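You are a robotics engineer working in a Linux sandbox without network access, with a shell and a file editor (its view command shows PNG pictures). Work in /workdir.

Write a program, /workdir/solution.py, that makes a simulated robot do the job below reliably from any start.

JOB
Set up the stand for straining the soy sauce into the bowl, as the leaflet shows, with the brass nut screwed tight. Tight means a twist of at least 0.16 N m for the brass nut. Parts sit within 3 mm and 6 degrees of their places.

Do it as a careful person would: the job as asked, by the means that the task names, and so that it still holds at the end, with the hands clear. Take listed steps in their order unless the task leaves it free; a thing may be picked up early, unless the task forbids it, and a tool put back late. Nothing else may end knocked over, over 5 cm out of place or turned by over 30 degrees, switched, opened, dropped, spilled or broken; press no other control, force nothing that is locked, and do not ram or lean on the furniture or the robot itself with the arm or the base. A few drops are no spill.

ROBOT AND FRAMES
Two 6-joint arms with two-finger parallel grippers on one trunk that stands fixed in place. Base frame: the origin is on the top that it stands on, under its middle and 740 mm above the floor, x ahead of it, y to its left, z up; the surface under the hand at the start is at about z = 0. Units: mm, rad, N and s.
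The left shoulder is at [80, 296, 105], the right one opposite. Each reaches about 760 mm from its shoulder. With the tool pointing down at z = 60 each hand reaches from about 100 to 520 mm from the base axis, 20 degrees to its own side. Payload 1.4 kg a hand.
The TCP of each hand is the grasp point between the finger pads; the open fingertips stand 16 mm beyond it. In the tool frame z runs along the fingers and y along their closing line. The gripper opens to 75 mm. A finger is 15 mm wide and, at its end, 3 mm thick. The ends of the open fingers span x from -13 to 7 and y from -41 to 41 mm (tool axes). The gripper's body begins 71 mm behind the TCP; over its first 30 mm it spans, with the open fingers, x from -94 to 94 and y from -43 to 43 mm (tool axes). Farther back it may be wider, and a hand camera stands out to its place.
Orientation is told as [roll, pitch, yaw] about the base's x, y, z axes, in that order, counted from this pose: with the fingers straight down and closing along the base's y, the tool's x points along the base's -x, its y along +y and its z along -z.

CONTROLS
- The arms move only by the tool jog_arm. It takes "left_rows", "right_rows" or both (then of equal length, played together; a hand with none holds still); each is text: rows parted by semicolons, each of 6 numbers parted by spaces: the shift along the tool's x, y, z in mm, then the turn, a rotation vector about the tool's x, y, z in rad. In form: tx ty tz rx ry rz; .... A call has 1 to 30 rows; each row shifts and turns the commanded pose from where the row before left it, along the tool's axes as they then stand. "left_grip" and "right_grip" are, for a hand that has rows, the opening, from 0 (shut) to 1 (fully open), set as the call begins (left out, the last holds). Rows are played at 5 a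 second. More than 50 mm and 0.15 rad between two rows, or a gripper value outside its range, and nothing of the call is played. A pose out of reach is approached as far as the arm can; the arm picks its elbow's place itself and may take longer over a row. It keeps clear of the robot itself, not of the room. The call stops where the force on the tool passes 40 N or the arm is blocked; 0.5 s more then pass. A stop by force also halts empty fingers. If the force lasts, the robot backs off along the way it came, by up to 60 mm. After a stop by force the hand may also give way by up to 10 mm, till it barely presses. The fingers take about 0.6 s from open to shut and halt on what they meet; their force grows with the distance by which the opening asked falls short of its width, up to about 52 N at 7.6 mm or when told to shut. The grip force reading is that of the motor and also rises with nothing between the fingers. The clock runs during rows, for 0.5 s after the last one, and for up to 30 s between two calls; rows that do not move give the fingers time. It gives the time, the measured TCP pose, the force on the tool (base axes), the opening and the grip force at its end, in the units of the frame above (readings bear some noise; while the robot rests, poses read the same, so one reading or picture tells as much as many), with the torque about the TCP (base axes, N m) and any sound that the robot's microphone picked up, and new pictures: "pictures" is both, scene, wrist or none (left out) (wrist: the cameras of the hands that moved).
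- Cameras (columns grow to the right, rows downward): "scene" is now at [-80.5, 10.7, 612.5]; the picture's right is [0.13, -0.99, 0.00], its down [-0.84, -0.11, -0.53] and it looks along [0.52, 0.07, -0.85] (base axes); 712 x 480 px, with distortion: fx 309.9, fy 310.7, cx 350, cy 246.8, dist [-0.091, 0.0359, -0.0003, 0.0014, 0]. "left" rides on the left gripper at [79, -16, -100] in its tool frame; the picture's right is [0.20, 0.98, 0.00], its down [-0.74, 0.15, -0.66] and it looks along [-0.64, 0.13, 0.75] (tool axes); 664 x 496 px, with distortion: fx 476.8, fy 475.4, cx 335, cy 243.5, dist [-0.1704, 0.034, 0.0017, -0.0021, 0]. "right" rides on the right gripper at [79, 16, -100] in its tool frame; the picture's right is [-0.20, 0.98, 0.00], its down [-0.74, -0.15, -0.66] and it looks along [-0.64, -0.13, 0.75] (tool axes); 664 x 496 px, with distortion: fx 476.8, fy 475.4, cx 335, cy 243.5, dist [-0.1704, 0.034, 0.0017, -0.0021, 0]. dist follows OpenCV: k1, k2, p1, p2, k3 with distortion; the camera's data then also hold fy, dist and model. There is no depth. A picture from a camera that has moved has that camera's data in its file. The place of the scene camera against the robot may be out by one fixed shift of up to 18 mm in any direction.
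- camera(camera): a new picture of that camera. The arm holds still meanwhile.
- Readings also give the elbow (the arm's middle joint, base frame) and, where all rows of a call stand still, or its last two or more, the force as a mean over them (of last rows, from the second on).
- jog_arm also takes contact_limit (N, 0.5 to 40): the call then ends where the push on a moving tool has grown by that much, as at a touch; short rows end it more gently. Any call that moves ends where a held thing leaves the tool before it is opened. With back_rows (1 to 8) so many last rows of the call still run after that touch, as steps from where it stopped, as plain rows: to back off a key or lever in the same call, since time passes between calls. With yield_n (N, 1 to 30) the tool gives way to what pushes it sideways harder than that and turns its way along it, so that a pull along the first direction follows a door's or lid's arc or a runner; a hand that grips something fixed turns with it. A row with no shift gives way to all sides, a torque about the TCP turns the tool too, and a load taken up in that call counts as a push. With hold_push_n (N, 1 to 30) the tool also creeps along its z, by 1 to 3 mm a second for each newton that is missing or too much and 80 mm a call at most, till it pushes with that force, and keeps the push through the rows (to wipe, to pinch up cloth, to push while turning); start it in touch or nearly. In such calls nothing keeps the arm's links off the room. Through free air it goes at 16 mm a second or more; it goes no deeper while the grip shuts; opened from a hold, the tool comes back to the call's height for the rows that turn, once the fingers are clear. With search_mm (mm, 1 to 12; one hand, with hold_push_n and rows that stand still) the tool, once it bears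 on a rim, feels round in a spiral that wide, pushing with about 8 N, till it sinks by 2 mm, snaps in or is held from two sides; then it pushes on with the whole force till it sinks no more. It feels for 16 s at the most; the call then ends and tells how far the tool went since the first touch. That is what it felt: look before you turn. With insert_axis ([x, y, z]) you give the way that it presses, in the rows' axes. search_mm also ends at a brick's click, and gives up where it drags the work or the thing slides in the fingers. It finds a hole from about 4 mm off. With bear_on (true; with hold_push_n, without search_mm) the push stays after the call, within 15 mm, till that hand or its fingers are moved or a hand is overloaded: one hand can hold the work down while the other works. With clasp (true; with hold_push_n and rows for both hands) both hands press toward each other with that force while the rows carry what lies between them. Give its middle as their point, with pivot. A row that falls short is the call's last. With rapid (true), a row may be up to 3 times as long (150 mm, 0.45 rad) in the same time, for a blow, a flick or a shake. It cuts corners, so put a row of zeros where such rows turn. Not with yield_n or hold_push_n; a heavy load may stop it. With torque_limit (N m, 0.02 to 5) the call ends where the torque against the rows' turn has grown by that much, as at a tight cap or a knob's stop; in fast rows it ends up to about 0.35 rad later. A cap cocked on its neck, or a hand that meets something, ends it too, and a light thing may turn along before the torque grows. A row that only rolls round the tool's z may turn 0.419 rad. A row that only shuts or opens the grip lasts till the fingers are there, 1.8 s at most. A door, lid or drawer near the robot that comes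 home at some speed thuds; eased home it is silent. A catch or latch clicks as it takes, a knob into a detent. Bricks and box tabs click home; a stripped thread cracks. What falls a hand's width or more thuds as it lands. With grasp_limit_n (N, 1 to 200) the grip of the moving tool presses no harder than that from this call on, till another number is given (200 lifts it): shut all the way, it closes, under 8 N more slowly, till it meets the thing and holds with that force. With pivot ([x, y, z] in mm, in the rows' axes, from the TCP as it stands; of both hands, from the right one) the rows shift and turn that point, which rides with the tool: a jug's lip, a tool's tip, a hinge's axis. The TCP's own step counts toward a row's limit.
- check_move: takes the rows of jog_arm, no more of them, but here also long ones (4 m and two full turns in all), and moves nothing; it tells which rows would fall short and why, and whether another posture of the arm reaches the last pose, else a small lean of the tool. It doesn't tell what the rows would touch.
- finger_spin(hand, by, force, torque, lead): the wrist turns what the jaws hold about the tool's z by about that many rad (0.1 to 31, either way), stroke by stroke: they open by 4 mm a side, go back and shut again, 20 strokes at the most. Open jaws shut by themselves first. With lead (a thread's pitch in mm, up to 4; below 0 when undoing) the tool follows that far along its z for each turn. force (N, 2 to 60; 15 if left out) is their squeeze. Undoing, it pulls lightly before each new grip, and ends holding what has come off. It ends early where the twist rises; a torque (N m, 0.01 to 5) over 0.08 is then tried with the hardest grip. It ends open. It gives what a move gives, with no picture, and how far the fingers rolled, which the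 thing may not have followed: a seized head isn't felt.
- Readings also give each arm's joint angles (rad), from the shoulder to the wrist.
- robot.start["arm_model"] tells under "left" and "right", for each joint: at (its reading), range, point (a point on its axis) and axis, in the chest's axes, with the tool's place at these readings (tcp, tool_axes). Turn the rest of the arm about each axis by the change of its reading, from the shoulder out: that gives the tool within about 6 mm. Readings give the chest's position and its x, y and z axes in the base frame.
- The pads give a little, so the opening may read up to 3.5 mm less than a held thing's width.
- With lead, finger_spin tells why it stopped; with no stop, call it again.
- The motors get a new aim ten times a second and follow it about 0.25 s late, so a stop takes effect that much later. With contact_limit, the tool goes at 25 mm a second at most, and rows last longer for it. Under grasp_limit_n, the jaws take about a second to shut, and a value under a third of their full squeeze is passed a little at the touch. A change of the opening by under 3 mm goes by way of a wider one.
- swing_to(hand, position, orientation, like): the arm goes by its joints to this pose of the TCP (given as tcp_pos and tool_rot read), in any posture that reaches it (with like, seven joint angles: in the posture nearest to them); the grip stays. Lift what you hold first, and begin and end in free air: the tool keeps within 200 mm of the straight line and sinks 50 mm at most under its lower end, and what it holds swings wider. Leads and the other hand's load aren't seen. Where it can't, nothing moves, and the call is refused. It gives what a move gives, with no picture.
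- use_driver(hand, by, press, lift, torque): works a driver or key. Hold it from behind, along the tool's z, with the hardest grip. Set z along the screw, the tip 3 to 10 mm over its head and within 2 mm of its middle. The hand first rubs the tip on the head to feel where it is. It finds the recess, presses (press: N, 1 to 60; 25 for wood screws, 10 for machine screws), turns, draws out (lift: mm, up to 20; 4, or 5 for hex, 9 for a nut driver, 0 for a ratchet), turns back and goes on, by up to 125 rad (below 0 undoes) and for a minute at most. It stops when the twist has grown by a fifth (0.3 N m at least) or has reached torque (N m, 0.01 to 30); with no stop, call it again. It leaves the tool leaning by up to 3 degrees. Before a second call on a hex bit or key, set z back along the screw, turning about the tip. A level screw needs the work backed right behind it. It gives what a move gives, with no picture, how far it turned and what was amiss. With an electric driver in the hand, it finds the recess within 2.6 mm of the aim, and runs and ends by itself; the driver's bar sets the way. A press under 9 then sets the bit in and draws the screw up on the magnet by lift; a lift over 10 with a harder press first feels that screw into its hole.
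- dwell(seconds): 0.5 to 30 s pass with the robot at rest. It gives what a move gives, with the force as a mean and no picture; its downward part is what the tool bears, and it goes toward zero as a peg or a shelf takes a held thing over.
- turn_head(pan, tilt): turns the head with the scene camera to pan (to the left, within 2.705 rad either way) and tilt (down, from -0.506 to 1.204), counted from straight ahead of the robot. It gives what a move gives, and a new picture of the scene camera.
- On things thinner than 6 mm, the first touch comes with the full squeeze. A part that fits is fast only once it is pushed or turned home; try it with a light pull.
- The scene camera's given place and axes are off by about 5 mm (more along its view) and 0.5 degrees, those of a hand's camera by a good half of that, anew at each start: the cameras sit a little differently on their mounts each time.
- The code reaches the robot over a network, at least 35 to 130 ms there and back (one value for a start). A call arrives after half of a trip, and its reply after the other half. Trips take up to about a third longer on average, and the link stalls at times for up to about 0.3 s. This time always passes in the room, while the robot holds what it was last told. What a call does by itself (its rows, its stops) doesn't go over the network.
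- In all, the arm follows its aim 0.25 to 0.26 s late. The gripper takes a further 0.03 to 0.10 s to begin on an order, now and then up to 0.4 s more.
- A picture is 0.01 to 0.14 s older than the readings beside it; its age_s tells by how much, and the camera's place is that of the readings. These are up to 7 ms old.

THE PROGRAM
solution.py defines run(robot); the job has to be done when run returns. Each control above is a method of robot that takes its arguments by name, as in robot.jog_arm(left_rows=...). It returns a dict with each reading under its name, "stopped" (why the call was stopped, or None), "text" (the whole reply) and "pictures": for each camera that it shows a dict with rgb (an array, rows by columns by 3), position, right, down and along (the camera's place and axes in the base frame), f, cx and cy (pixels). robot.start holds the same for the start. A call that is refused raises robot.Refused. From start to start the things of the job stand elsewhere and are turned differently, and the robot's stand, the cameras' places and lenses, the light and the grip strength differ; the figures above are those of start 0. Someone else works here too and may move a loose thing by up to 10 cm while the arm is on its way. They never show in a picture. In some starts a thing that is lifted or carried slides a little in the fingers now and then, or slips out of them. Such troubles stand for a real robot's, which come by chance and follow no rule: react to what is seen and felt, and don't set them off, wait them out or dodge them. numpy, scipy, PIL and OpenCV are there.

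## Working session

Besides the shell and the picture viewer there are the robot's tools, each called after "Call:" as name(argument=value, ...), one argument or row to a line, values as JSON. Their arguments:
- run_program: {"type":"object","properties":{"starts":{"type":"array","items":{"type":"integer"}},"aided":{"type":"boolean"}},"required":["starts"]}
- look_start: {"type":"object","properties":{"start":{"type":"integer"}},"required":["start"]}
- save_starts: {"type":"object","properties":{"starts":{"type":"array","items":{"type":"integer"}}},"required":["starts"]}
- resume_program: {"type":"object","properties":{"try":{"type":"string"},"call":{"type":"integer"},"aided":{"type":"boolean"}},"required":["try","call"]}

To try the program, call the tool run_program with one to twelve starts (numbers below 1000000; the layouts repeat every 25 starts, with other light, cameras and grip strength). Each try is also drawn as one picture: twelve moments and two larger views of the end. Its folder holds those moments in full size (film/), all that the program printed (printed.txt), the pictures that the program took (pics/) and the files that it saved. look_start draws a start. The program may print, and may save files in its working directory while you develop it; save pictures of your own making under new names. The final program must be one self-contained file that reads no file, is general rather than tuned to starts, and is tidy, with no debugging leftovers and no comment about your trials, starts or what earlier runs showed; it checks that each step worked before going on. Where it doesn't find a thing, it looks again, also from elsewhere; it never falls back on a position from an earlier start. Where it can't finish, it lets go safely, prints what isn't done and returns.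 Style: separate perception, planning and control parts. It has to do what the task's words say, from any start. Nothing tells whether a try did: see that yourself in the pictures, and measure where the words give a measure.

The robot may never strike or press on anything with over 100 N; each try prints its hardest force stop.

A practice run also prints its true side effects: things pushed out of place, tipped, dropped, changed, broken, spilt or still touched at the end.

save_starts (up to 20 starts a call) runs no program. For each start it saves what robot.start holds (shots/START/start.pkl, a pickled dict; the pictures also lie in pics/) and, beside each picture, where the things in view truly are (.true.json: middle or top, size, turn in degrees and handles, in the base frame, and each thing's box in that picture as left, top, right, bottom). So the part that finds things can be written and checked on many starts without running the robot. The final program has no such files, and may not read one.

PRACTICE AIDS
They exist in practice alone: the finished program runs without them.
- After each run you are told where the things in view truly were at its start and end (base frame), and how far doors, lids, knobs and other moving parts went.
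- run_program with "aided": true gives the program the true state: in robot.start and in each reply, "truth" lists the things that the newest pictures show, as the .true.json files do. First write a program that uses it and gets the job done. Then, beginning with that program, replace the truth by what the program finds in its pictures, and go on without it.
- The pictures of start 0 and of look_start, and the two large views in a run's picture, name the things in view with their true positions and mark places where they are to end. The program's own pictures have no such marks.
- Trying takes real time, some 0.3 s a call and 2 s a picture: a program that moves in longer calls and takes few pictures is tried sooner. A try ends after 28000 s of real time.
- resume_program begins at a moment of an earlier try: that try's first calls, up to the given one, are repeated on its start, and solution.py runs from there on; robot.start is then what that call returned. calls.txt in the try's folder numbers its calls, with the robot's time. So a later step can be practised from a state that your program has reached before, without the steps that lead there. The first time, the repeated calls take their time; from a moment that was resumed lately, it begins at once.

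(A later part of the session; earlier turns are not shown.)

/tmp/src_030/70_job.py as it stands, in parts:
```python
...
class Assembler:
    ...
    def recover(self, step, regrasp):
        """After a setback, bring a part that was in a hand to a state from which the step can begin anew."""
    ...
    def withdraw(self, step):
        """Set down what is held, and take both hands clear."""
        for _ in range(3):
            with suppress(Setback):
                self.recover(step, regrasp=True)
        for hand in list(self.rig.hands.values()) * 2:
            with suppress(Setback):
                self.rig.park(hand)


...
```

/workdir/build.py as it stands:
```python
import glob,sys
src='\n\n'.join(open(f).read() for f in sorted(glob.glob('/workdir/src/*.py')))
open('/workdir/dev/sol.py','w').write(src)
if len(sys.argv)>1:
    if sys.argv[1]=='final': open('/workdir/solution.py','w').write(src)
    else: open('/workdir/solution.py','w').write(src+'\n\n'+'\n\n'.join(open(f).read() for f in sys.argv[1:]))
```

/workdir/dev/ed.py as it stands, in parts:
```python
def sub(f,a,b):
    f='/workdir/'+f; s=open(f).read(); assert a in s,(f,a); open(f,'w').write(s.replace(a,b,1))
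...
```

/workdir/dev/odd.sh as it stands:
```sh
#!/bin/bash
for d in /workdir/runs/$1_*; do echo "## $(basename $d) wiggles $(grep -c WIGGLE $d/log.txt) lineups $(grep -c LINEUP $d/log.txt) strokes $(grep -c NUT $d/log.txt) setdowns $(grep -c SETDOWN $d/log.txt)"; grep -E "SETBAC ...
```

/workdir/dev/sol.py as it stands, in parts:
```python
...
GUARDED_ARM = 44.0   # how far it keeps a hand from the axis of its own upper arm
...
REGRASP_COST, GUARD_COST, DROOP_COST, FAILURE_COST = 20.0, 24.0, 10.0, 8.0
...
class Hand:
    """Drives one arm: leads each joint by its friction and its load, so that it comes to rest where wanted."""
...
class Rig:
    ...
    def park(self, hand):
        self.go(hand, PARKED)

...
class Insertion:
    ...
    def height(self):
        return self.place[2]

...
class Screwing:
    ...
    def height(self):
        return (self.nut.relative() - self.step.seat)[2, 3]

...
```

```bash
cd /workdir; python3 - <<'EOF'
import sys; sys.path.insert(0,'dev')
from ed import *
sub('src/70_job.py','''                self.recover(step, regrasp=True)
        for hand in list(self.rig.hands.values()) * 2:
            with suppress(Setback):
                self.rig.park(hand)
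''','''                self.recover(step, regrasp=True)
            for hand in self.rig.hands.values():
                with suppress(Setback):
                    self.rig.park(hand)
''')
EOF
cat src/00_head.py src/25_kit.py src/60_scout.py
```

```text
"""Set up the straining stand as its leaflet shows.

Units are mm, rad, N and s; poses are 4 x 4 matrices.  The file has these parts:

  models      geometry, the shapes of the kit and the robot's own build
  perception  finds things by fitting their outlines to pictures, and learns
              from the same fits where the arms and cameras truly are
  planning    grips, regrasps, viewpoints and collision-free paths
  control     moves the soft, rubbing joints to where a plan wants them
  the job     the leaflet's steps, each checked before the next begins
"""
import itertools
from contextlib import contextmanager, suppress
from dataclasses import dataclass
from functools import cached_property, lru_cache

import cv2
import numpy as np
from scipy.linalg import block_diag
from scipy.sparse.csgraph import dijkstra
from scipy.spatial import ConvexHull
from scipy.spatial.transform import Rotation
# =============================================================================
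# Models: the kit and the other things on the table
# =============================================================================

ROUND, SQUARE, PLAIN = circle(24), circle(4), circle(1)
SOCKET_X, RING_REACH, BASE_HEIGHT, BOARD_HEIGHT = 70.0, 105.0, 20.0, 8.0
POST_HOLDER = shift(85, -85, BOARD_HEIGHT)


@dataclass(eq=False)
class Kind:
    """What is known beforehand about one kind of thing."""
    solid: Solid
    symmetry: np.ndarray          # poses that leave it looking the same
    rests: tuple = (np.eye(4),)   # ways it can lie on a flat top, the usual one first
    width: float = 0.0            # between the jaws; 0 for things that are never picked up
    pinches: np.ndarray = None    # where the jaws take it: poses with y along their closing line
    mass: float = 0.0
    balance: tuple = (0, 0, 0)    # its centre of mass
    stands: bool = True           # whether it can safely be set down the usual way
    lean: float = np.pi           # how far the fingers may lean from its axis
    handle: Solid = None          # what alone tells the heading of a round thing

    @property
    def colour(self):
        """The colour by which it is sought."""
        return self.solid.colours[self.solid.colours != ""][-1]

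    def centre(self, pose):
        return apply(pose, np.array([self.balance], float))[..., 0, :]

    @cached_property
    def resting_poses(self):
        """The ways it can lie with its centre over the origin, in steps of heading; the usual way first."""
        groups = []
        for rest in self.rests:
            x, y, _ = self.centre(rest)
            lying = shift(-x, -y, -apply(rest, self.solid.vertices)[:, 2].min()) @ rest
            repeats = np.sum(self.symmetry[:, 2, 2] > 0.99) if abs(rest[2, 2]) > 0.9999 else 1
            headings = circle(24)[:24 // repeats] if self.width else turn(Z, np.linspace(-0.3, 0.3, 9))
            groups.append(headings @ lying)
        return groups


def leaned(*degrees):
    return [turn(Y, np.radians(angle)) for angle in degrees]


def across(heights, directions=PLAIN):
    """Pinches straight across a part's axis."""
    return products(shift(0, 0, heights), directions)


def cup_handle():
    half = np.array([(28, 1.5), (45.2, 1.5), (56.8, 9.1), (78.6, 9.1), (84, 1.4)])
    loop = np.vstack([half, half[::-1] * (1, -1)])
    return [wire(a, b, 42, 1.1) for a, b in zip(loop, loop[1:])]


BASE = Kind(Solid(
    box((-105, -75, 0), (105, 75, BASE_HEIGHT), "slate"),
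    lathe([(8.3, 20), (16, 20), (16, 59), (10.1, 59), (8.3, 57.2)], sides=4).moved(shift(SOCKET_X, 0, 0)),
    tube(39.2, 35.6, 20, 23.1).moved(shift(SOCKET_X - RING_REACH, 0, 0))), PLAIN)
GREEN_BOARD = Kind(Solid(
    box((-130, -130, 0), (130, 130, BOARD_HEIGHT), "pale green"),
    tube(14, 8.3, 0, 26, sides=4).moved(POST_HOLDER)), PLAIN)
BLUE_BOARD = Kind(Solid(
    box((-130, -130, 0), (130, 130, BOARD_HEIGHT), "blue"),
    tube(12, 6.5, BOARD_HEIGHT, 32).moved(shift(75, 70, 0))), PLAIN)
LEAFLET = Kind(Solid(box((0, -210, 0), (3, 210, 297), "white").moved(shift(-97, 0, 6) @ turn(Y, 0.52))), PLAIN)
TUB = Kind(Solid(
    box((-120, -95, 0), (120, 95, 70)),
    lathe([(0, 70), (60, 70), (45, 115), (0, 130)], "teal", 12)), circle(2))

BOWL = Kind(
    Solid(lathe([(0, 0), (32.9, 0), (39.3, 7), (42.8, 14), (45.6, 24), (48.2, 41.7), (44.9, 41.7), (42.8, 24),
                 (39.5, 14.5), (34.3, 8), (26, 5.2), (0, 5.2)], "white"),
          lathe([(46.3, 35.5), (47.4, 35.5), (47.85, 38.55), (46.7, 38.55)])),
    ROUND, leaned(0, 180), 4.0, products(shift(0, 45.2, (27, 31)), turn(X, -0.15), circle(2)),
    0.10, (0, 0, 16), lean=0.55)
POST = Kind(
    Solid(lathe([(0, 0), (8, 0), (8, 40), (11, 40), (11, 86), (7, 86), (7, 189), (4, 192), (0, 192)], "steel", 4),
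          lathe([(0, 192), (3.8, 192), (3.8, 209), (3, 210), (0, 210)], sides=16)),
    SQUARE, leaned(0, 87.5), 14.0, across(range(105, 176, 14)), 0.12, (0, 0, 85), stands=False)
RING_ARM = Kind(
    Solid(tube(13, 7.3, 0, 44, "black", 4),
          tube(33.2, 25.3, 0, 5, "black").moved(shift(-RING_REACH, 0, 0)),
          box((-74, -8.9, 0), (-12, 8.9, 4.99), "black")),
    PLAIN, [np.eye(4), turn(Y, np.radians(163))] + [turn(Y, 0.19) @ turn(X, side * np.pi / 2) for side in (1, -1)],
    26.0, across((22, 28, 34), SQUARE), 0.07, (-38, 0, 13))
FUNNEL = Kind(
    Solid(lathe([(3, 0), (5.9, 0), (5.9, 27.3), (24.4, 51.4), (24.4, 59.2), (29, 59.2), (29, 77.4), (26.7, 77.4),
                 (26.7, 62.3), (23.6, 62.3), (23.2, 52), (3, 28)], "steel")),
    ROUND, leaned(0, 69, 180), 58.0, across((68, 71)), 0.05, (0, 0, 55), stands=False)
DISC = Kind(
    Solid(tube(25.2, 21.4, 0, 3.2, "steel"),
          lathe([(0, 1), (21.4, 1), (21.4, 1.5), (3, 1.5), (3, 18), (0, 18)], "steel"),
          lathe([(0, 17.8), (6.8, 17.8), (6.8, 30.3), (0, 30.3)], "red", 20)),
    ROUND, leaned(0, 124), 13.6, across((21, 24)), 0.02, (0, 0, 7))
SPACER = Kind(
    Solid(tube(12, 7.4, 0, 20, "red", 4)),
    products(SQUARE, [np.eye(4), shift(0, 0, 20) @ turn(Y, np.pi)]), leaned(0, 90),
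    24.0, across((7, 10, 13)), 0.01, (0, 0, 10))
NUT = Kind(
    Solid(lathe([(4.1, 0), (8.9, 0), (8.9, 5.1), (14.7, 5.1), (14.2, 16.9), (4.1, 16.9)], "yellow", 32)),
    ROUND, leaned(0, 35, 90, 180), 29.4, across((9, 11, 13)), 0.06, (0, 0, 10))
CUP = Kind(
    Solid(lathe([(0, 0), (24.4, 0), (24.4, 26.1), (29, 26.1), (29, 44.4), (26.8, 44.4), (26.8, 29),
                 (23.7, 29), (24.2, 0.7), (21.2, 0.7), (21.2, 0.3), (0, 0.3)], "steel"), *cup_handle()),
    PLAIN, leaned(0, 180) + [turn(X, side * 1.39) for side in (1, -1)], 58.2, across((35, 38), ROUND),
    0.05, (4, 0, 24), handle=Solid(*cup_handle()))
BASKET = Kind(
    Solid(lathe([(0, 0), (24.8, 0), (25, 33.7), (22.7, 33.7), (22.9, 2.6), (0, 2.6)], "green")),
    ROUND, leaned(0, 90, 180), 49.8, across((18, 25, 28)), 0.02, (0, 0, 14))

FURNITURE = {"base": BASE, "green board": GREEN_BOARD, "blue board": BLUE_BOARD, "leaflet": LEAFLET, "tub": TUB}
FLAT_SOLIDS = (GREEN_BOARD.solid, BLUE_BOARD.solid, BASE.solid)


@dataclass
class Step:
    """One step of the leaflet: a part goes straight down onto its seat."""
    part: str
    kind: Kind
    host: str            # the thing that carries it
    seat: np.ndarray     # its pose in the host's axes
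    travel: float        # from first touch to the seat
    play: tuple          # how far it may sit off its seat: sideways, in tilt and in heading
    mouth: float = 0.0   # the height, in the part's axes, of the edge that touches first
    thread: float = 0.0  # the last of its travel, down which it has to be screwed

    @property
    def bearing(self):
        """The pose of that edge on the seat, in the host's axes."""
        return self.seat @ shift(0, 0, self.mouth)


STEPS = [
    Step("bowl", BOWL, "base", shift(SOCKET_X - RING_REACH, 0, BASE_HEIGHT), 4, (2.2, 0.005, 0.1)),
    Step("post", POST, "base", shift(SOCKET_X, 0, BASE_HEIGHT), 39, (0.3, 0.012, 0.03)),
    Step("lower arm", RING_ARM, "post", shift(0, 0, 86), 124, (0.3, 0.012, 0.04)),
    Step("funnel", FUNNEL, "lower arm", shift(-RING_REACH, 0, 5 - 59.2), 59, (0.9, 0.01, 0.1), 51),
    Step("gauze disc", DISC, "funnel", shift(0, 0, 62.3), 15, (1.5, 0.01, 0.1)),
    Step("spacer", SPACER, "post", shift(0, 0, 130), 80, (0.4, 0.01, 0.05)),
    Step("upper arm", RING_ARM, "post", shift(0, 0, 150), 60, (0.3, 0.012, 0.04)),
    Step("nut", NUT, "post", shift(0, 0, 194), 16, (0.4, 0.02, 0.1), thread=7.5),
    Step("cup", CUP, "upper arm", shift(-RING_REACH, 0, 5 - 26.1) @ turn(Z, -np.pi / 2), 26, (1.0, 0.01, 0.05)),
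    Step("basket", BASKET, "cup", shift(0, 0, 29), 15, (1.9, 0.01, 0.1)),
]
# =============================================================================
# The job: looking
# =============================================================================

SURVEY_PANS = (-0.6, 0.0, 0.6)
SEARCH_ORDER = ("bowl", "spacer", "gauze disc", "nut", "basket", "lower arm", "upper arm", "cup", "funnel")
PART_KINDS = {step.part: step.kind for step in STEPS}
LIKELY, SURE = 0.55, 0.76   # scores of a sighting that is worth a closer look, and of one that needs none


class Scout:
    """Moves the cameras about to find things and to make sure of them."""

    def __init__(self, rig):
        self.rig, self.world = rig, rig.world
        self.things = {}

    def look(self, name):
        """Take a picture and fit all trusted things to it.  Returns it, and how well it bears each one out."""
        view = self.world.view(name, self.rig.picture(name))
        verdict = self.world.register(view, [body for body in self.world.bodies if body.trusted])
        for body, support in verdict.items():
            if support < 0.3 and body.is_loose and max(verdict.values()) > 0.6:
                body.trusted = False
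        return view, verdict

    def aim(self, target, distance, elevation, unlike=(), hands=None, ahead=()):
        """Bring the camera of an empty hand to a clear view of a point.  Returns that hand, or None."""
        hands = hands or [hand for hand in self.rig.hands.values() if not hand.arm.load]
        for crowded in (True, False):
            choices = [(cost + index, hand, posture) for hand in hands for index, (cost, posture) in enumerate(
                viewpoints(Room(self.world, hand.arm, ahead=ahead), target, distance, elevation, unlike)[:3])]
            for _, hand, posture in sorted(choices, key=lambda choice: choice[0]):
                with suppress(Setback):
                    self.rig.go(hand, posture)
                    return hand
            if crowded:
                for hand in hands:
                    self.rig.park(hand)
        return None

    def scene_views(self, tilt):
        """Pictures of the whole table from the head, with the arms out of the way."""
        for hand in self.rig.hands.values():
            self.rig.park(hand)
        return [self.world.view("scene", self.rig.call("turn_head", pan=pan, tilt=tilt)["pictures"]["scene"])
                for pan in SURVEY_PANS]

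    def note(self, name, kind, pose):
        """Believe a thing to lie about so."""
        if name not in self.things:
            self.things[name] = self.world.add(kind)
        self.things[name].put(None, pose, resting_spread(kind, pose))
        return self.things[name]

    def lose(self, name):
        """Doubt where a part is; it may lie on the table under where it was."""
        kind = self.things[name].kind
        x, y, _ = kind.centre(self.things[name].pose())
        self.note(name, kind, shift(x, y, 0) @ kind.resting_poses[0][0]).trusted = False

    def survey(self):
        """Find everything roughly from the head, then make sure of it from near by."""
        for hand in self.rig.hands.values():
            for opening in (25.0, FULL_OPENING):
                hand.set_opening(opening)
                self.world.align_fingers(hand.arm, self.rig.picture(hand.side))
        views = self.survey_furniture()
        self.note("post", POST, self.things["green board"].pose() @ POST_HOLDER)
        for name in SEARCH_ORDER:
            self.note(name, PART_KINDS[name], find(self.world, views, PART_KINDS[name]).pose)
        for hand in self.rig.hands.values():
            board = self.things["green board" if hand.side == "left" else "blue board"]
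            for body, distance in ((self.things["base"], 430.0), (board, 340.0)):
                if self.aim(body.pose()[:3, 3], distance, 0.75, hands=[hand]):
                    self.look(hand.side)
            self.rig.park(hand)

    def survey_furniture(self):
        """Find the landmarks and the larger obstacles.  Returns the head's pictures."""
        for tilt in (1.0, 0.85, 1.15):
            views = self.scene_views(tilt)
            for name, kind in FURNITURE.items():
                skip = [self.things.get(name)]
                if kind is LEAFLET:
                    spot = self.things["base"].pose()[:2, 3] + (250, -170)
                    sighting = sight(self.world, clearest_view(views, spot, 200), kind, spot, 150, skip)
                else:
                    sighting = find(self.world, views, kind, skip)
                self.note(name, kind, sighting.pose).trusted = kind.solid in FLAT_SOLIDS and sighting.score > 0.6
            landmarks = [body for body in self.world.bodies if body.solid in FLAT_SOLIDS]
            if all(body.trusted for body in landmarks):
                for view in views:
                    self.world.register(view, landmarks)
                self.world.table_depth = table_spots(self.world, views)
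                return views
        raise Setback("the base and the two boards were not all found")

    def doubtful(self):
        """The parts that have only been seen from afar, or are not where they were."""
        return {name: body for name, body in self.things.items() if body.kind.width and not body.trusted}

    def clear_doubts(self, needed):
        """Look closely at all doubtful parts and search for those that are missing, at any rate for the needed one."""
        for name in sorted(self.doubtful(), key=lambda name: self.things[name].pose()[1, 3]):
            if not self.things[name].trusted:
                self.inspect(name)
        for name, body in self.doubtful().items():
            if not body.trusted:
                self.seek(name, thorough=body is needed)
        if not needed.trusted:
            raise Setback("it was not found")

    def confirm(self, view, name, spot, reach):
        """Trust a part if a close picture shows it plainly near a spot.  Returns the sighting's score.

        A missing part that looks much like it is trusted instead if it fits better.
        """
        doubtful, kind = self.doubtful(), self.things[name].kind
        rivals = {name: kind} | {other: body.kind for other, body in doubtful.items()
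                                 if body.kind.colour == kind.colour and body.kind is not kind and body.kind is not POST}
        sightings = {other: sight(self.world, view, rival, spot, reach, doubtful.values()) for other, rival in rivals.items()}
        winner = max(sightings, key=sightings.get)
        if sightings[winner].score > SURE:
            if winner != name:
                x, y, _ = rivals[winner].centre(self.things[winner].pose())
                self.note(name, kind, shift(x, y, 0) @ kind.resting_poses[0][0])
            body = self.note(winner, rivals[winner], sightings[winner].pose)
            body.trusted = self.world.register(view, [body]).get(body, 0.0) >= SEEN and self.world.orient(view, body)
        return sightings[name].score

    def inspect(self, name):
        """Look closely where a part is believed to be, and again from elsewhere while it seems to be near."""
        body, unlike = self.things[name], []
        for _ in range(3):
            spot = body.kind.centre(body.pose())
            hand = self.aim(spot, 200 + 1.2 * body.solid.radius, 0.75, unlike)
            if not hand:
                break
            view = self.look(hand.side)[0]
            unlike.append(view.source.camera()[:3, 2])
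            score = self.confirm(view, name, spot[:2], 25.0)
            for other, neighbour in self.doubtful().items():
                centre = neighbour.kind.centre(neighbour.pose())
                seen = apply(inverse(view.source.camera()), centre[None])
                if (other != name and not neighbour.trusted and norm(seen[0]) < 380 and unit(seen[0])[2] > 0.88
                        and view.shows(seen)[0]):
                    self.confirm(view, other, centre[:2], 25.0)
            if body.trusted:
                break
            sighting = find(self.world, [view], body.kind, self.doubtful().values())
            if sighting.score > max(score, LIKELY):
                self.note(name, body.kind, sighting.pose)
            elif score < LIKELY:
                break
        return body.trusted

    def leads(self, name, thorough):
        """Sightings of a missing part: from the head, and if thorough from the hands all over the table."""
        kind, vain = self.things[name].kind, []
        last_seen = kind.centre(self.things[name].pose())[:2]
        for tilt in (1.0, 1.15)[:1 + thorough]:
            views = self.scene_views(tilt)
            for _ in range(3):
                sighting = find(self.world, views, kind, self.doubtful().values(), vain)
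                if sighting.score > 0:
                    vain.append(kind.centre(sighting.pose)[:2])
                    yield sighting
        for spot in sweep_spots(self.world, last_seen) if thorough else ():
            hand = self.aim(np.r_[spot, 20], 340.0, 0.9)
            if hand:
                sighting = find(self.world, [self.look(hand.side)[0]], kind, self.doubtful().values())
                if sighting.score > LIKELY:
                    yield sighting

    def seek(self, name, thorough):
        """Follow up leads till a part is found."""
        body = self.things[name]
        for sighting in self.leads(name, thorough):
            self.note(name, body.kind, sighting.pose)
            if self.inspect(name):
                return
```

```bash
cd /workdir; python3 build.py final; python3 - <<'EOF'
import ast,re,collections
s=open('solution.py').read(); t=ast.parse(s)
uses=collections.Counter()
for n in ast.walk(t):
    if isinstance(n,ast.Name) and isinstance(n.ctx,ast.Load): uses[n.id]+=1
    if isinstance(n,ast.Attribute) and isinstance(n.ctx,ast.Load): uses[n.attr]+=1
for n in ast.walk(t):
    if isinstance(n,(ast.FunctionDef,ast.ClassDef)) and not uses[n.name] and not n.name.startswith('__'): print('unused def',n.name)
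    if isinstance(n,ast.Name) and isinstance(n.ctx,ast.Store) and not uses[n.id] and n.id!='_': print('unused name',n.id,n.lineno)
    if isinstance(n,ast.Attribute) and isinstance(n.ctx,ast.Store) and not uses[n.attr]: print('unused attr',n.attr,n.lineno)
    if isinstance(n,ast.alias) and not uses[(n.asname or n.name)]: print('unused import',n.name)
    if isinstance(n,ast.FunctionDef):
        names={m.id for m in ast.walk(n) if isinstance(m,ast.Name) and isinstance(m.ctx,ast.Load)}
        for a in n.args.args:
            if a.arg not in names and a.arg not in('self','cls'): print('unused arg',n.name,a.arg)
print(len(s.split('\n')),max(map(len,s.split('\n'))),sum(len(l)>125 for l in s.split('\n')))
EOF
grep -n -i -E "open\(|pickle|truth|trial|layout|earlier|practice|debug|todo|print\(" solution.py; grep -n -i -E "(#|\"\"\").*(start|\brun\b|\btries\b)" solution.py | cut -c1-170; python3 build.py dev/x_dev.py; rm -rf /tmp/src_032; cp -r src /tmp/src_032
```

```text
2791 126 1
813:        """Likely steps, found by random trials that close in on the best ones."""
825:        def scores(trials):
826:            trials = trials.astype(np.float32)
827:            columns = np.clip(trials @ moves[0] + np.float32(pixels[:, 0] + 0.5), 0, width - 1).astype(np.int32)
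828:            rows = np.clip(trials @ moves[1] + np.float32(pixels[:, 1] + 0.5), 0, height - 1).astype(np.int32)
829:            return maps[(rows * width + columns) * 8 + bins].sum(1) - 0.25 * (trials ** 2).sum(1)
833:        trials = random.normal(size=(batches, 2000, len(sizes))) * 1.2
834:        marks = np.concatenate([scores(batch) for batch in trials])
835:        leaders = np.vstack([np.zeros(len(sizes)), trials.reshape(-1, len(sizes))[np.argsort(-marks)[:23]]])
839:            trials = leaders[:, None] + jitter
840:            marks = scores(trials.reshape(-1, len(sizes))).reshape(len(leaders), -1)
841:            leaders = trials[np.arange(len(leaders)), marks.argmax(1)]
1133:    def is_open(self, spots, skip=()):
1348:    marks = np.max(marks, 0) * (world.is_open(TABLE_GRID, skip) & (world.table_depth > 0) if kind.width else 1)
1779:    free = (world.is_open(TABLE_GRID, [part]) & (world.table_depth > 20)).reshape(TABLE_SHAPE) & (heights < BASE_HEIGHT)
2767:                print(f"{step.part}: {setback}")
2789:        print(f"Stopped: {setback}.  Not done: {', '.join(step.part for step in left)}.")
786:        """The slope of the picture's log likelihood at the starting poses."""
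2089:        """Raise both arms from where they start, without knowing yet what stands near them."""
```

```bash
cd /workdir; sed -i 's/found by random trials that close in/found by random draws that close in/; s/\btrials\b/draws/g' src/32_fit.py; grep -c trial src/*.py | grep -v ":0"; grep -n "draws" src/32_fit.py | head -3; python3 build.py; python3 build.py dev/x_dev.py; rm -rf /tmp/src_032; cp -r src /tmp/src_032
```

```text
62:        """Likely steps, found by random draws that close in on the best ones."""
74:        def scores(draws):
75:            draws = draws.astype(np.float32)
```

Call:
run_program(
  starts=[516,501,502,504,507,508,511,513,514,519,521,522],
)

```text
start 516: the program ran to its end; ended at 1398 s after 648 calls; force stops 0; side effects: none; picture: runs/032_start516/film.png
truly, at the start (base frame, mm): catch bowl middle [354.0, -318.0, 29.0], turned 116.0 degrees; square post middle [400.0, 185.0, 113.0], turned -90.0 degrees; ring arm middle [313.0, 355.0, 30.0], turned -90.0 degrees; steel funnel middle [415.0, -170.0, 47.0], turned 17.0 degrees; gauze disc middle [297.0, -109.0, 24.0], turned 163.0 degrees; red spacer middle [190.0, 226.0, 18.0], turned 139.0 degrees; ring arm middle [313.0, 265.0, 30.0], turned -90.0 degrees; strainer cup middle [125.0, -106.0, 22.0], turned 139.0 degrees; seed basket middle [221.0, -230.0, 25.0], turned -19.0 degrees; brass nut middle [274.0, 146.0, 17.0], turned -43.0 degrees; green board middle [315.0, 270.0, 17.0], turned -90.0 degrees; blue board middle [315.0, -230.0, 16.0], turned -90.0 degrees; blue straining cloth middle [541.0, 282.0, 15.0]; teal t-shirt middle [387.0, -485.0, 41.0]; straining stand leaflet middle [570.0, -154.0, 133.0], turned -89.0 degrees; washing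 tub middle [395.0, -490.0, 35.0], turned 0.0 degrees
truly, at the end (base frame, mm): catch bowl middle [275.0, 21.0, 41.0], turned 178.0 degrees; square post middle [379.0, 20.0, 125.0], turned -90.0 degrees; ring arm middle [316.0, 21.0, 191.0], turned -90.0 degrees; steel funnel middle [275.0, 21.0, 89.0], turned 52.0 degrees; gauze disc middle [275.0, 21.0, 129.0], turned 174.0 degrees; red spacer middle [379.0, 21.0, 160.0], turned 90.0 degrees; ring arm middle [317.0, 21.0, 127.0], turned -90.0 degrees; strainer cup middle [274.0, -9.0, 171.0], turned -90.0 degrees; seed basket middle [274.0, 20.0, 194.0], turned -33.0 degrees; brass nut middle [378.0, 21.0, 223.0], turned -82.0 degrees; green board middle [315.0, 270.0, 17.0], turned -90.0 degrees
end 648 calls 1398s real 2596s

start 501: the program ran to its end; ended at 1697 s after 709 calls; force stops 0; side effects: none; picture: runs/032_start501/film.png
truly, at the start (base frame, mm): catch bowl middle [444.0, -259.0, 29.0], turned 75.0 degrees; square post middle [450.0, 235.0, 113.0], turned -90.0 degrees; ring arm middle [402.0, 458.0, 30.0], turned 128.0 degrees; steel funnel middle [459.0, -71.0, 47.0], turned -145.0 degrees; gauze disc middle [248.0, -290.0, 24.0], turned 37.0 degrees; red spacer middle [219.0, 100.0, 10.0], turned -72.0 degrees; ring arm middle [363.0, 315.0, 30.0], turned -90.0 degrees; strainer cup middle [196.0, -151.0, 22.0], turned -148.0 degrees; seed basket middle [469.0, -157.0, 25.0], turned -88.0 degrees; brass nut middle [397.0, 179.0, 12.0], turned 39.0 degrees; green board middle [365.0, 320.0, 17.0], turned -90.0 degrees; teal t-shirt middle [437.0, -435.0, 41.0]; blue board middle [369.0, -177.0, 16.0], turned -92.0 degrees; washing tub middle [445.0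, -440.0, 35.0], turned 0.0 degrees; slate base middle [360.0, 70.0, 30.0], turned -90.0 degrees; straining stand leaflet middle [620.0, -120.0, 133.0], turned -90.0 degrees
truly, at the end (base frame, mm): catch bowl middle [325.0, 69.0, 41.0], turned 105.0 degrees; ring arm middle [366.0, 70.0, 191.0], turned -90.0 degrees; steel funnel middle [325.0, 69.0, 89.0], turned -111.0 degrees; gauze disc middle [325.0, 69.0, 129.0], turned 126.0 degrees; red spacer middle [429.0, 70.0, 160.0], turned -1.0 degrees; ring arm middle [367.0, 70.0, 127.0], turned -90.0 degrees; strainer cup middle [325.0, 43.0, 170.0], turned -90.0 degrees; seed basket middle [325.0, 72.0, 194.0], turned -10.0 degrees; brass nut middle [428.0, 70.0, 223.0], turned 108.0 degrees
end 709 calls 1697s real 3246s

start 502: the program ran to its end; ended at 1405 s after 670 calls; force stops 0; side effects: none; picture: runs/032_start502/film.png
truly, at the start (base frame, mm): catch bowl middle [438.0, -262.0, 29.0], turned 14.0 degrees; square post middle [434.0, 246.0, 113.0], turned -88.0 degrees; ring arm middle [348.0, 432.0, 30.0], turned -82.0 degrees; steel funnel middle [458.0, -57.0, 47.0], turned -14.0 degrees; gauze disc middle [364.0, -84.0, 24.0], turned 24.0 degrees; red spacer middle [228.0, 166.0, 12.0], turned 89.0 degrees; ring arm middle [343.0, 323.0, 30.0], turned -88.0 degrees; strainer cup middle [194.0, -178.0, 22.0], turned -144.0 degrees; seed basket middle [315.0, -288.0, 25.0], turned -55.0 degrees; brass nut middle [206.0, 85.0, 9.0], turned 40.0 degrees; green board middle [346.0, 328.0, 17.0], turned -88.0 degrees; blue board middle [365.0, -180.0, 16.0], turned -90.0 degrees; teal t-shirt middle [437.0, -435.0, 41.0]; washing tub middle [445.0, -440.0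, 35.0], turned 0.0 degrees; slate base middle [360.0, 70.0, 30.0], turned -90.0 degrees; straining stand leaflet middle [618.0, -104.0, 133.0], turned -88.0 degrees
truly, at the end (base frame, mm): catch bowl middle [325.0, 71.0, 41.0], turned 59.0 degrees; square post middle [429.0, 70.0, 125.0], turned -90.0 degrees; ring arm middle [367.0, 70.0, 127.0], turned -90.0 degrees; steel funnel middle [326.0, 70.0, 89.0], turned 12.0 degrees; gauze disc middle [326.0, 70.0, 129.0], turned 23.0 degrees; red spacer middle [429.0, 71.0, 160.0], turned -90.0 degrees; ring arm middle [366.0, 70.0, 191.0], turned -90.0 degrees; strainer cup middle [325.0, 42.0, 170.0], turned -90.0 degrees; seed basket middle [325.0, 70.0, 194.0], turned 20.0 degrees; brass nut middle [428.0, 70.0, 223.0], turned 88.0 degrees
cup: it seems 0.4 mm and 5 degrees off its seat
end 670 calls 1405s real 2524s

start 504: the program ran to its end; ended at 1413 s after 653 calls; force stops 0; side effects: none; picture: runs/032_start504/film.png
truly, at the start (base frame, mm): catch bowl middle [393.0, -350.0, 29.0], turned 90.0 degrees; square post middle [450.0, 135.0, 113.0], turned -90.0 degrees; ring arm middle [318.0, 362.0, 30.0], turned 145.0 degrees; steel funnel middle [186.0, -87.0, 39.0], turned -157.0 degrees; gauze disc middle [191.0, 26.0, 16.0], turned -47.0 degrees; red spacer middle [447.0, 80.0, 15.0], turned -80.0 degrees; ring arm middle [363.0, 215.0, 30.0], turned -90.0 degrees; strainer cup middle [373.0, -208.0, 30.0], turned 179.0 degrees; seed basket middle [162.0, -241.0, 17.0], turned -54.0 degrees; brass nut middle [240.0, 105.0, 17.0], turned -32.0 degrees; blue board middle [374.0, -291.0, 16.0], turned -89.0 degrees; green board middle [365.0, 220.0, 17.0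], turned -90.0 degrees; blue straining cloth middle [591.0, 232.0, 15.0]; straining stand leaflet middle [624.0, -217.0, 133.0], turned -89.0 degrees; teal t-shirt middle [437.0, -535.0, 41.0]; washing tub middle [445.0, -540.0, 35.0], turned 0.0 degrees
truly, at the end (base frame, mm): catch bowl middle [325.0, -29.0, 41.0], turned 154.0 degrees; square post middle [429.0, -30.0, 125.0], turned -90.0 degrees; ring arm middle [366.0, -30.0, 191.0], turned -90.0 degrees; steel funnel middle [325.0, -30.0, 89.0], turned 67.0 degrees; gauze disc middle [323.0, -30.0, 129.0], turned -66.0 degrees; red spacer middle [429.0, -30.0, 160.0], turned 0.0 degrees; ring arm middle [367.0, -30.0, 127.0], turned -90.0 degrees; strainer cup middle [325.0, -58.0, 170.0], turned -90.0 degrees; seed basket middle [325.0, -30.0, 194.0], turned 34.0 degrees; brass nut middle [428.0, -30.0, 223.0], turned -48.0 degrees
lower arm: it is not where it was
end 653 calls 1413s real 2548s

start 507: the program ran to its end; ended at 1470 s after 699 calls; force stops 0; side effects: none; picture: runs/032_start507/film.png
truly, at the start (base frame, mm): catch bowl middle [384.0, -162.0, 29.0], turned -109.0 degrees; square post middle [450.0, 235.0, 113.0], turned -90.0 degrees; ring arm middle [376.0, 560.0, 22.0], turned 122.0 degrees; steel funnel middle [263.0, -347.0, 20.0], turned 120.0 degrees; gauze disc middle [197.0, 78.0, 16.0], turned 66.0 degrees; red spacer middle [185.0, 168.0, 10.0], turned 108.0 degrees; ring arm middle [371.0, 336.0, 30.0], turned 1.0 degrees; strainer cup middle [144.0, -96.0, 22.0], turned -115.0 degrees; seed basket middle [225.0, -225.0, 23.0], turned 83.0 degrees; brass nut middle [259.0, 183.0, 13.0], turned 13.0 degrees; green board middle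 [365.0, 320.0, 17.0], turned -90.0 degrees; teal t-shirt middle [437.0, -435.0, 41.0]; blue board middle [365.0, -180.0, 16.0], turned -90.0 degrees; washing tub middle [445.0, -440.0, 35.0], turned 0.0 degrees; slate base middle [360.0, 70.0, 30.0], turned -90.0 degrees; straining stand leaflet middle [621.0, -114.0, 133.0], turned -90.0 degrees
truly, at the end (base frame, mm): catch bowl middle [326.0, 69.0, 41.0], turned -75.0 degrees; square post middle [429.0, 70.0, 125.0], turned -180.0 degrees; ring arm middle [366.0, 70.0, 191.0], turned -90.0 degrees; steel funnel middle [326.0, 70.0, 89.0], turned -138.0 degrees; gauze disc middle [326.0, 70.0, 129.0], turned 90.0 degrees; red spacer middle [429.0, 70.0, 160.0], turned -90.0 degrees; ring arm middle [367.0, 70.0, 127.0], turned -90.0 degrees; strainer cup middle [323.0, 42.0, 170.0], turned -91.0 degrees; seed basket middle [323.0, 70.0, 194.0], turned 122.0 degrees; brass nut middle [428.0, 70.0, 223.0], turned 64.0 degrees
post: the left arm was stopped: stopped in row 6 (left hand): the held thing left the tool; the commanded pose is now the measured one
spacer: it is not where it was
end 699 calls 1470s real 2535s

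start 508: the program ran to its end; ended at 1357 s after 647 calls; force stops 0; side effects: none; picture: runs/032_start508/film.png
truly, at the start (base frame, mm): catch bowl middle [420.0, -485.0, 29.0], turned -90.0 degrees; square post middle [450.0, -15.0, 113.0], turned -90.0 degrees; ring arm middle [295.0, 186.0, 30.0], turned -122.0 degrees; steel funnel middle [447.0, -333.0, 47.0], turned 135.0 degrees; gauze disc middle [351.0, -328.0, 24.0], turned 98.0 degrees; red spacer middle [192.0, 1.0, 10.0], turned 7.0 degrees; ring arm middle [363.0, 65.0, 30.0], turned -90.0 degrees; strainer cup middle [220.0, -465.0, 30.0], turned -137.0 degrees; seed basket middle [246.0, -595.0, 17.0], turned -58.0 degrees; brass nut middle [398.0, 1.0, 17.0], turned -75.0 degrees; slate base middle [360.0, -180.0, 30.0], turned -90.0 degrees; blue board middle [365.0, -430.0, 16.0], turned -90.0 degrees; straining stand leaflet middle [610.0, -364.0, 133.0], turned -89.0 degrees; green board middle [365.0, 70.0, 17.0], turned -90.0 degrees; white muslin middle [631.0, 277.0, 17.0]; blue straining cloth middle [591.0, 82.0, 15.0]
truly, at the end (base frame, mm): catch bowl middle [325.0, -180.0, 41.0], turned -30.0 degrees; square post middle [429.0, -180.0, 125.0], turned -90.0 degrees; ring arm middle [367.0, -180.0, 127.0], turned -90.0 degrees; steel funnel middle [326.0, -180.0, 89.0], turned 36.0 degrees; gauze disc middle [325.0, -181.0, 129.0], turned 138.0 degrees; red spacer middle [429.0, -180.0, 160.0], turned -90.0 degrees; ring arm middle [366.0, -179.0, 191.0], turned -90.0 degrees; strainer cup middle [324.0, -209.0, 170.0], turned -90.0 degrees; seed basket middle [325.0, -180.0, 194.0], turned 33.0 degrees; brass nut middle [428.0, -180.0, 223.0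], turned -104.0 degrees
end 647 calls 1357s real 2504s

start 511: the program ran to its end; ended at 1456 s after 672 calls; force stops 0; side effects: none; picture: runs/032_start511/film.png
truly, at the start (base frame, mm): catch bowl middle [426.0, -521.0, 29.0], turned 171.0 degrees; square post middle [437.0, -15.0, 113.0], turned -90.0 degrees; ring arm middle [323.0, 265.0, 22.0], turned -125.0 degrees; steel funnel middle [432.0, -328.0, 47.0], turned 14.0 degrees; gauze disc middle [186.0, -222.0, 16.0], turned -135.0 degrees; red spacer middle [525.0, -94.0, 10.0], turned -68.0 degrees; ring arm middle [217.0, 83.0, 30.0], turned -115.0 degrees; strainer cup middle [245.0, -354.0, 34.0], turned -19.0 degrees; seed basket middle [243.0, -558.0, 25.0], turned -114.0 degrees; brass nut middle [179.0, -115.0, 9.0], turned -173.0 degrees; slate base middle [360.0, -180.0, 30.0], turned -90.0 degrees; blue board middle [365.0, -430.0, 16.0], turned -90.0 degrees; straining stand leaflet middle [620.0, -370.0, 133.0], turned -90.0 degrees; white muslin middle [631.0, 277.0, 17.0]; green board middle [351.0, 69.0, 17.0], turned -90.0 degrees; blue straining cloth middle [591.0, 82.0, 15.0]
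truly, at the end (base frame, mm): catch bowl middle [327.0, -180.0, 41.0], turned -144.0 degrees; square post middle [429.0, -180.0, 125.0], turned -90.0 degrees; ring arm middle [366.0, -180.0, 191.0], turned -90.0 degrees; steel funnel middle [326.0, -180.0, 89.0], turned -86.0 degrees; gauze disc middle [325.0, -181.0, 129.0], turned -82.0 degrees; red spacer middle [429.0, -180.0, 160.0], turned -90.0 degrees; ring arm middle [367.0, -180.0, 127.0], turned -90.0 degrees; strainer cup middle [325.0, -209.0, 170.0], turned -91.0 degrees; seed basket middle [326.0, -181.0, 194.0], turned -51.0 degrees; brass nut middle [428.0, -180.0, 223.0], turned -171.0 degrees
end 672 calls 1456s real 2599s

start 513: the program ran to its end; ended at 1440 s after 681 calls; force stops 0; side effects: none; picture: runs/032_start513/film.png
truly, at the start (base frame, mm): catch bowl middle [453.0, -362.0, 29.0], turned 94.0 degrees; square post middle [444.0, 148.0, 113.0], turned -89.0 degrees; ring arm middle [256.0, 352.0, 30.0], turned -123.0 degrees; steel funnel middle [452.0, -220.0, 47.0], turned -137.0 degrees; gauze disc middle [316.0, -252.0, 24.0], turned -111.0 degrees; red spacer middle [178.0, -91.0, 10.0], turned 2.0 degrees; ring arm middle [335.0, 172.0, 30.0], turned 30.0 degrees; strainer cup middle [225.0, -178.0, 29.0], turned 90.0 degrees; seed basket middle [272.0, -385.0, 25.0], turned -26.0 degrees; brass nut middle [182.0, -3.0, 9.0], turned 101.0 degrees; blue board middle [361.0, -273.0, 16.0], turned -91.0 degrees; green board middle [357.0, 231.0, 17.0], turned -89.0 degrees; blue straining cloth middle [591.0, 232.0, 15.0]; straining stand leaflet middle [620.0, -220.0, 133.0], turned -90.0 degrees; teal t-shirt middle [437.0, -535.0,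 41.0]; washing tub middle [445.0, -540.0, 35.0], turned 0.0 degrees
truly, at the end (base frame, mm): catch bowl middle [325.0, -31.0, 41.0], turned 148.0 degrees; square post middle [429.0, -30.0, 125.0], turned -90.0 degrees; ring arm middle [367.0, -30.0, 127.0], turned -90.0 degrees; steel funnel middle [326.0, -30.0, 89.0], turned -88.0 degrees; gauze disc middle [326.0, -29.0, 129.0], turned -63.0 degrees; red spacer middle [429.0, -30.0, 160.0], turned 1.0 degrees; ring arm middle [366.0, -30.0, 191.0], turned -90.0 degrees; strainer cup middle [325.0, -58.0, 170.0], turned -90.0 degrees; seed basket middle [326.0, -29.0, 194.0], turned 67.0 degrees; brass nut middle [428.0, -30.0, 223.0], turned 57.0 degrees
lower arm: it is not where it was
end 681 calls 1440s real 2566s

start 514: the program ran to its end; ended at 1324 s after 635 calls; force stops 0; side effects: none; picture: runs/032_start514/film.png
truly, at the start (base frame, mm): catch bowl middle [420.0, -535.0, 29.0], turned -90.0 degrees; square post middle [450.0, -65.0, 113.0], turned -90.0 degrees; ring arm middle [206.0, -36.0, 26.0], turned 180.0 degrees; steel funnel middle [192.0, -346.0, 39.0], turned 12.0 degrees; gauze disc middle [319.0, -398.0, 24.0], turned -59.0 degrees; red spacer middle [311.0, -66.0, 18.0], turned 36.0 degrees; ring arm middle [363.0, 15.0, 30.0], turned -90.0 degrees; strainer cup middle [203.0, -504.0, 22.0], turned -88.0 degrees; seed basket middle [325.0, -529.0, 25.0], turned -14.0 degrees; brass nut middle [320.0, 226.0, 9.0], turned -122.0 degrees; blue board middle [365.0, -480.0, 16.0], turned -90.0 degrees; white muslin middle [631.0, 227.0, 17.0]; green board middle [365.0, 20.0, 17.0], turned -90.0 degrees; blue straining cloth middle [591.0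, 32.0, 15.0]; teal t-shirt middle [437.0, -735.0, 41.0]; washing tub middle [445.0, -740.0, 35.0], turned 0.0 degrees
truly, at the end (base frame, mm): catch bowl middle [326.0, -231.0, 41.0], turned -45.0 degrees; square post middle [429.0, -230.0, 125.0], turned -90.0 degrees; ring arm middle [366.0, -230.0, 191.0], turned -90.0 degrees; steel funnel middle [326.0, -230.0, 89.0], turned 77.0 degrees; gauze disc middle [326.0, -230.0, 129.0], turned -37.0 degrees; red spacer middle [429.0, -231.0, 160.0], turned 0.0 degrees; ring arm middle [367.0, -230.0, 127.0], turned -90.0 degrees; strainer cup middle [325.0, -260.0, 170.0], turned -89.0 degrees; seed basket middle [325.0, -231.0, 194.0], turned 36.0 degrees; brass nut middle [428.0, -230.0, 223.0], turned -145.0 degrees
end 635 calls 1324s real 2384s

start 519: the program ran to its end; ended at 1387 s after 651 calls; force stops 0; side effects: none; picture: runs/032_start519/film.png
truly, at the start (base frame, mm): catch bowl middle [455.0, -533.0, 29.0], turned -7.0 degrees; square post middle [450.0, -65.0, 113.0], turned -90.0 degrees; ring arm middle [408.0, 140.0, 30.0], turned -126.0 degrees; steel funnel middle [242.0, -655.0, 39.0], turned 53.0 degrees; gauze disc middle [360.0, -420.0, 24.0], turned -90.0 degrees; red spacer middle [196.0, -218.0, 10.0], turned 8.0 degrees; ring arm middle [363.0, 15.0, 30.0], turned -90.0 degrees; strainer cup middle [241.0, -394.0, 30.0], turned 108.0 degrees; seed basket middle [355.0, -599.0, 25.0], turned -22.0 degrees; brass nut middle [200.0, -76.0, 9.0], turned -94.0 degrees; blue board middle [365.0, -480.0, 16.0], turned -90.0 degrees; white muslin middle [631.0, 227.0, 17.0]; green board middle [365.0, 20.0, 17.0], turned -90.0 degrees; blue straining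 cloth middle [591.0, 32.0, 15.0]; teal t-shirt middle [437.0, -735.0, 41.0]; washing tub middle [445.0, -740.0, 35.0], turned 0.0 degrees
truly, at the end (base frame, mm): catch bowl middle [326.0, -230.0, 41.0], turned 84.0 degrees; square post middle [429.0, -230.0, 125.0], turned -90.0 degrees; ring arm middle [367.0, -230.0, 127.0], turned -90.0 degrees; steel funnel middle [325.0, -231.0, 89.0], turned 10.0 degrees; gauze disc middle [325.0, -231.0, 129.0], turned -24.0 degrees; red spacer middle [429.0, -230.0, 160.0], turned -90.0 degrees; ring arm middle [366.0, -230.0, 191.0], turned -90.0 degrees; strainer cup middle [324.0, -259.0, 170.0], turned -91.0 degrees; seed basket middle [324.0, -230.0, 194.0], turned 67.0 degrees; brass nut middle [428.0, -230.0, 223.0], turned -125.0 degrees
bowl: it is not where it was
end 651 calls 1387s real 2448s

start 521: the program ran to its end; ended at 1423 s after 688 calls; force stops 0; side effects: none; picture: runs/032_start521/film.png
truly, at the start (base frame, mm): catch bowl middle [370.0, -485.0, 29.0], turned -90.0 degrees; square post middle [389.0, -17.0, 113.0], turned -90.0 degrees; ring arm middle [219.0, 197.0, 30.0], turned -130.0 degrees; steel funnel middle [408.0, -349.0, 47.0], turned 115.0 degrees; red spacer middle [150.0, -130.0, 10.0], turned 7.0 degrees; ring arm middle [301.0, 63.0, 30.0], turned -90.0 degrees; strainer cup middle [159.0, -457.0, 26.0], turned -94.0 degrees; seed basket middle [246.0, -530.0, 25.0], turned -143.0 degrees; brass nut middle [95.0, -53.0, 9.0], turned 150.0 degrees; slate base middle [310.0, -180.0, 30.0], turned -90.0 degrees; straining stand leaflet middle [570.0, -370.0, 133.0], turned -90.0 degrees; blue board middle [315.0, -430.0, 16.0], turned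 -90.0 degrees; white muslin middle [581.0, 277.0, 17.0]; green board middle [304.0, 68.0, 17.0], turned -90.0 degrees; blue straining cloth middle [541.0, 82.0, 15.0]; teal t-shirt middle [387.0, -685.0, 41.0]
truly, at the end (base frame, mm): catch bowl middle [277.0, -180.0, 41.0], turned -7.0 degrees; square post middle [379.0, -180.0, 125.0], turned -90.0 degrees; ring arm middle [317.0, -180.0, 127.0], turned -90.0 degrees; steel funnel middle [276.0, -180.0, 89.0], turned 140.0 degrees; gauze disc middle [276.0, -181.0, 129.0], turned 126.0 degrees; red spacer middle [379.0, -180.0, 160.0], turned 0.0 degrees; ring arm middle [316.0, -180.0, 191.0], turned -90.0 degrees; strainer cup middle [274.0, -209.0, 170.0], turned -91.0 degrees; seed basket middle [274.0, -181.0, 194.0], turned -55.0 degrees; brass nut middle [378.0, -180.0, 223.0], turned 29.0 degrees
end 688 calls 1423s real 2546s

start 522: the program ran to its end; ended at 1401 s after 687 calls; force stops 0; side effects: none; picture: runs/032_start522/film.png
truly, at the start (base frame, mm): catch bowl middle [376.0, -274.0, 29.0], turned -93.0 degrees; square post middle [450.0, 235.0, 113.0], turned -90.0 degrees; ring arm middle [394.0, 518.0, 22.0], turned 121.0 degrees; steel funnel middle [462.0, -121.0, 47.0], turned -157.0 degrees; gauze disc middle [191.0, -130.0, 16.0], turned -135.0 degrees; red spacer middle [397.0, 173.0, 10.0], turned -60.0 degrees; ring arm middle [345.0, 313.0, 30.0], turned -81.0 degrees; strainer cup middle [282.0, -136.0, 30.0], turned -98.0 degrees; seed basket middle [263.0, -328.0, 22.0], turned 88.0 degrees; brass nut middle [236.0, 217.0, 17.0], turned -57.0 degrees; green board middle [365.0, 320.0, 17.0], turned -90.0 degrees; blue board middle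 [365.0, -180.0, 16.0], turned -90.0 degrees; teal t-shirt middle [437.0, -435.0, 41.0]; washing tub middle [445.0, -440.0, 35.0], turned 0.0 degrees; slate base middle [360.0, 70.0, 30.0], turned -90.0 degrees; straining stand leaflet middle [616.0, -110.0, 133.0], turned -90.0 degrees
truly, at the end (base frame, mm): catch bowl middle [325.0, 70.0, 41.0], turned -33.0 degrees; square post middle [429.0, 70.0, 125.0], turned -90.0 degrees; ring arm middle [366.0, 70.0, 191.0], turned -90.0 degrees; steel funnel middle [326.0, 70.0, 89.0], turned -138.0 degrees; gauze disc middle [325.0, 70.0, 129.0], turned -99.0 degrees; red spacer middle [429.0, 70.0, 160.0], turned 0.0 degrees; ring arm middle [367.0, 70.0, 127.0], turned -90.0 degrees; strainer cup middle [324.0, 42.0, 170.0], turned -91.0 degrees; seed basket middle [325.0, 71.0, 194.0], turned -169.0 degrees; brass nut middle [428.0, 70.0, 223.0], turned -116.0 degrees
post: the left arm was stopped: stopped in row 6 (left hand): the held thing left the tool; the commanded pose is now the measured one
end 687 calls 1401s real 2443s
```

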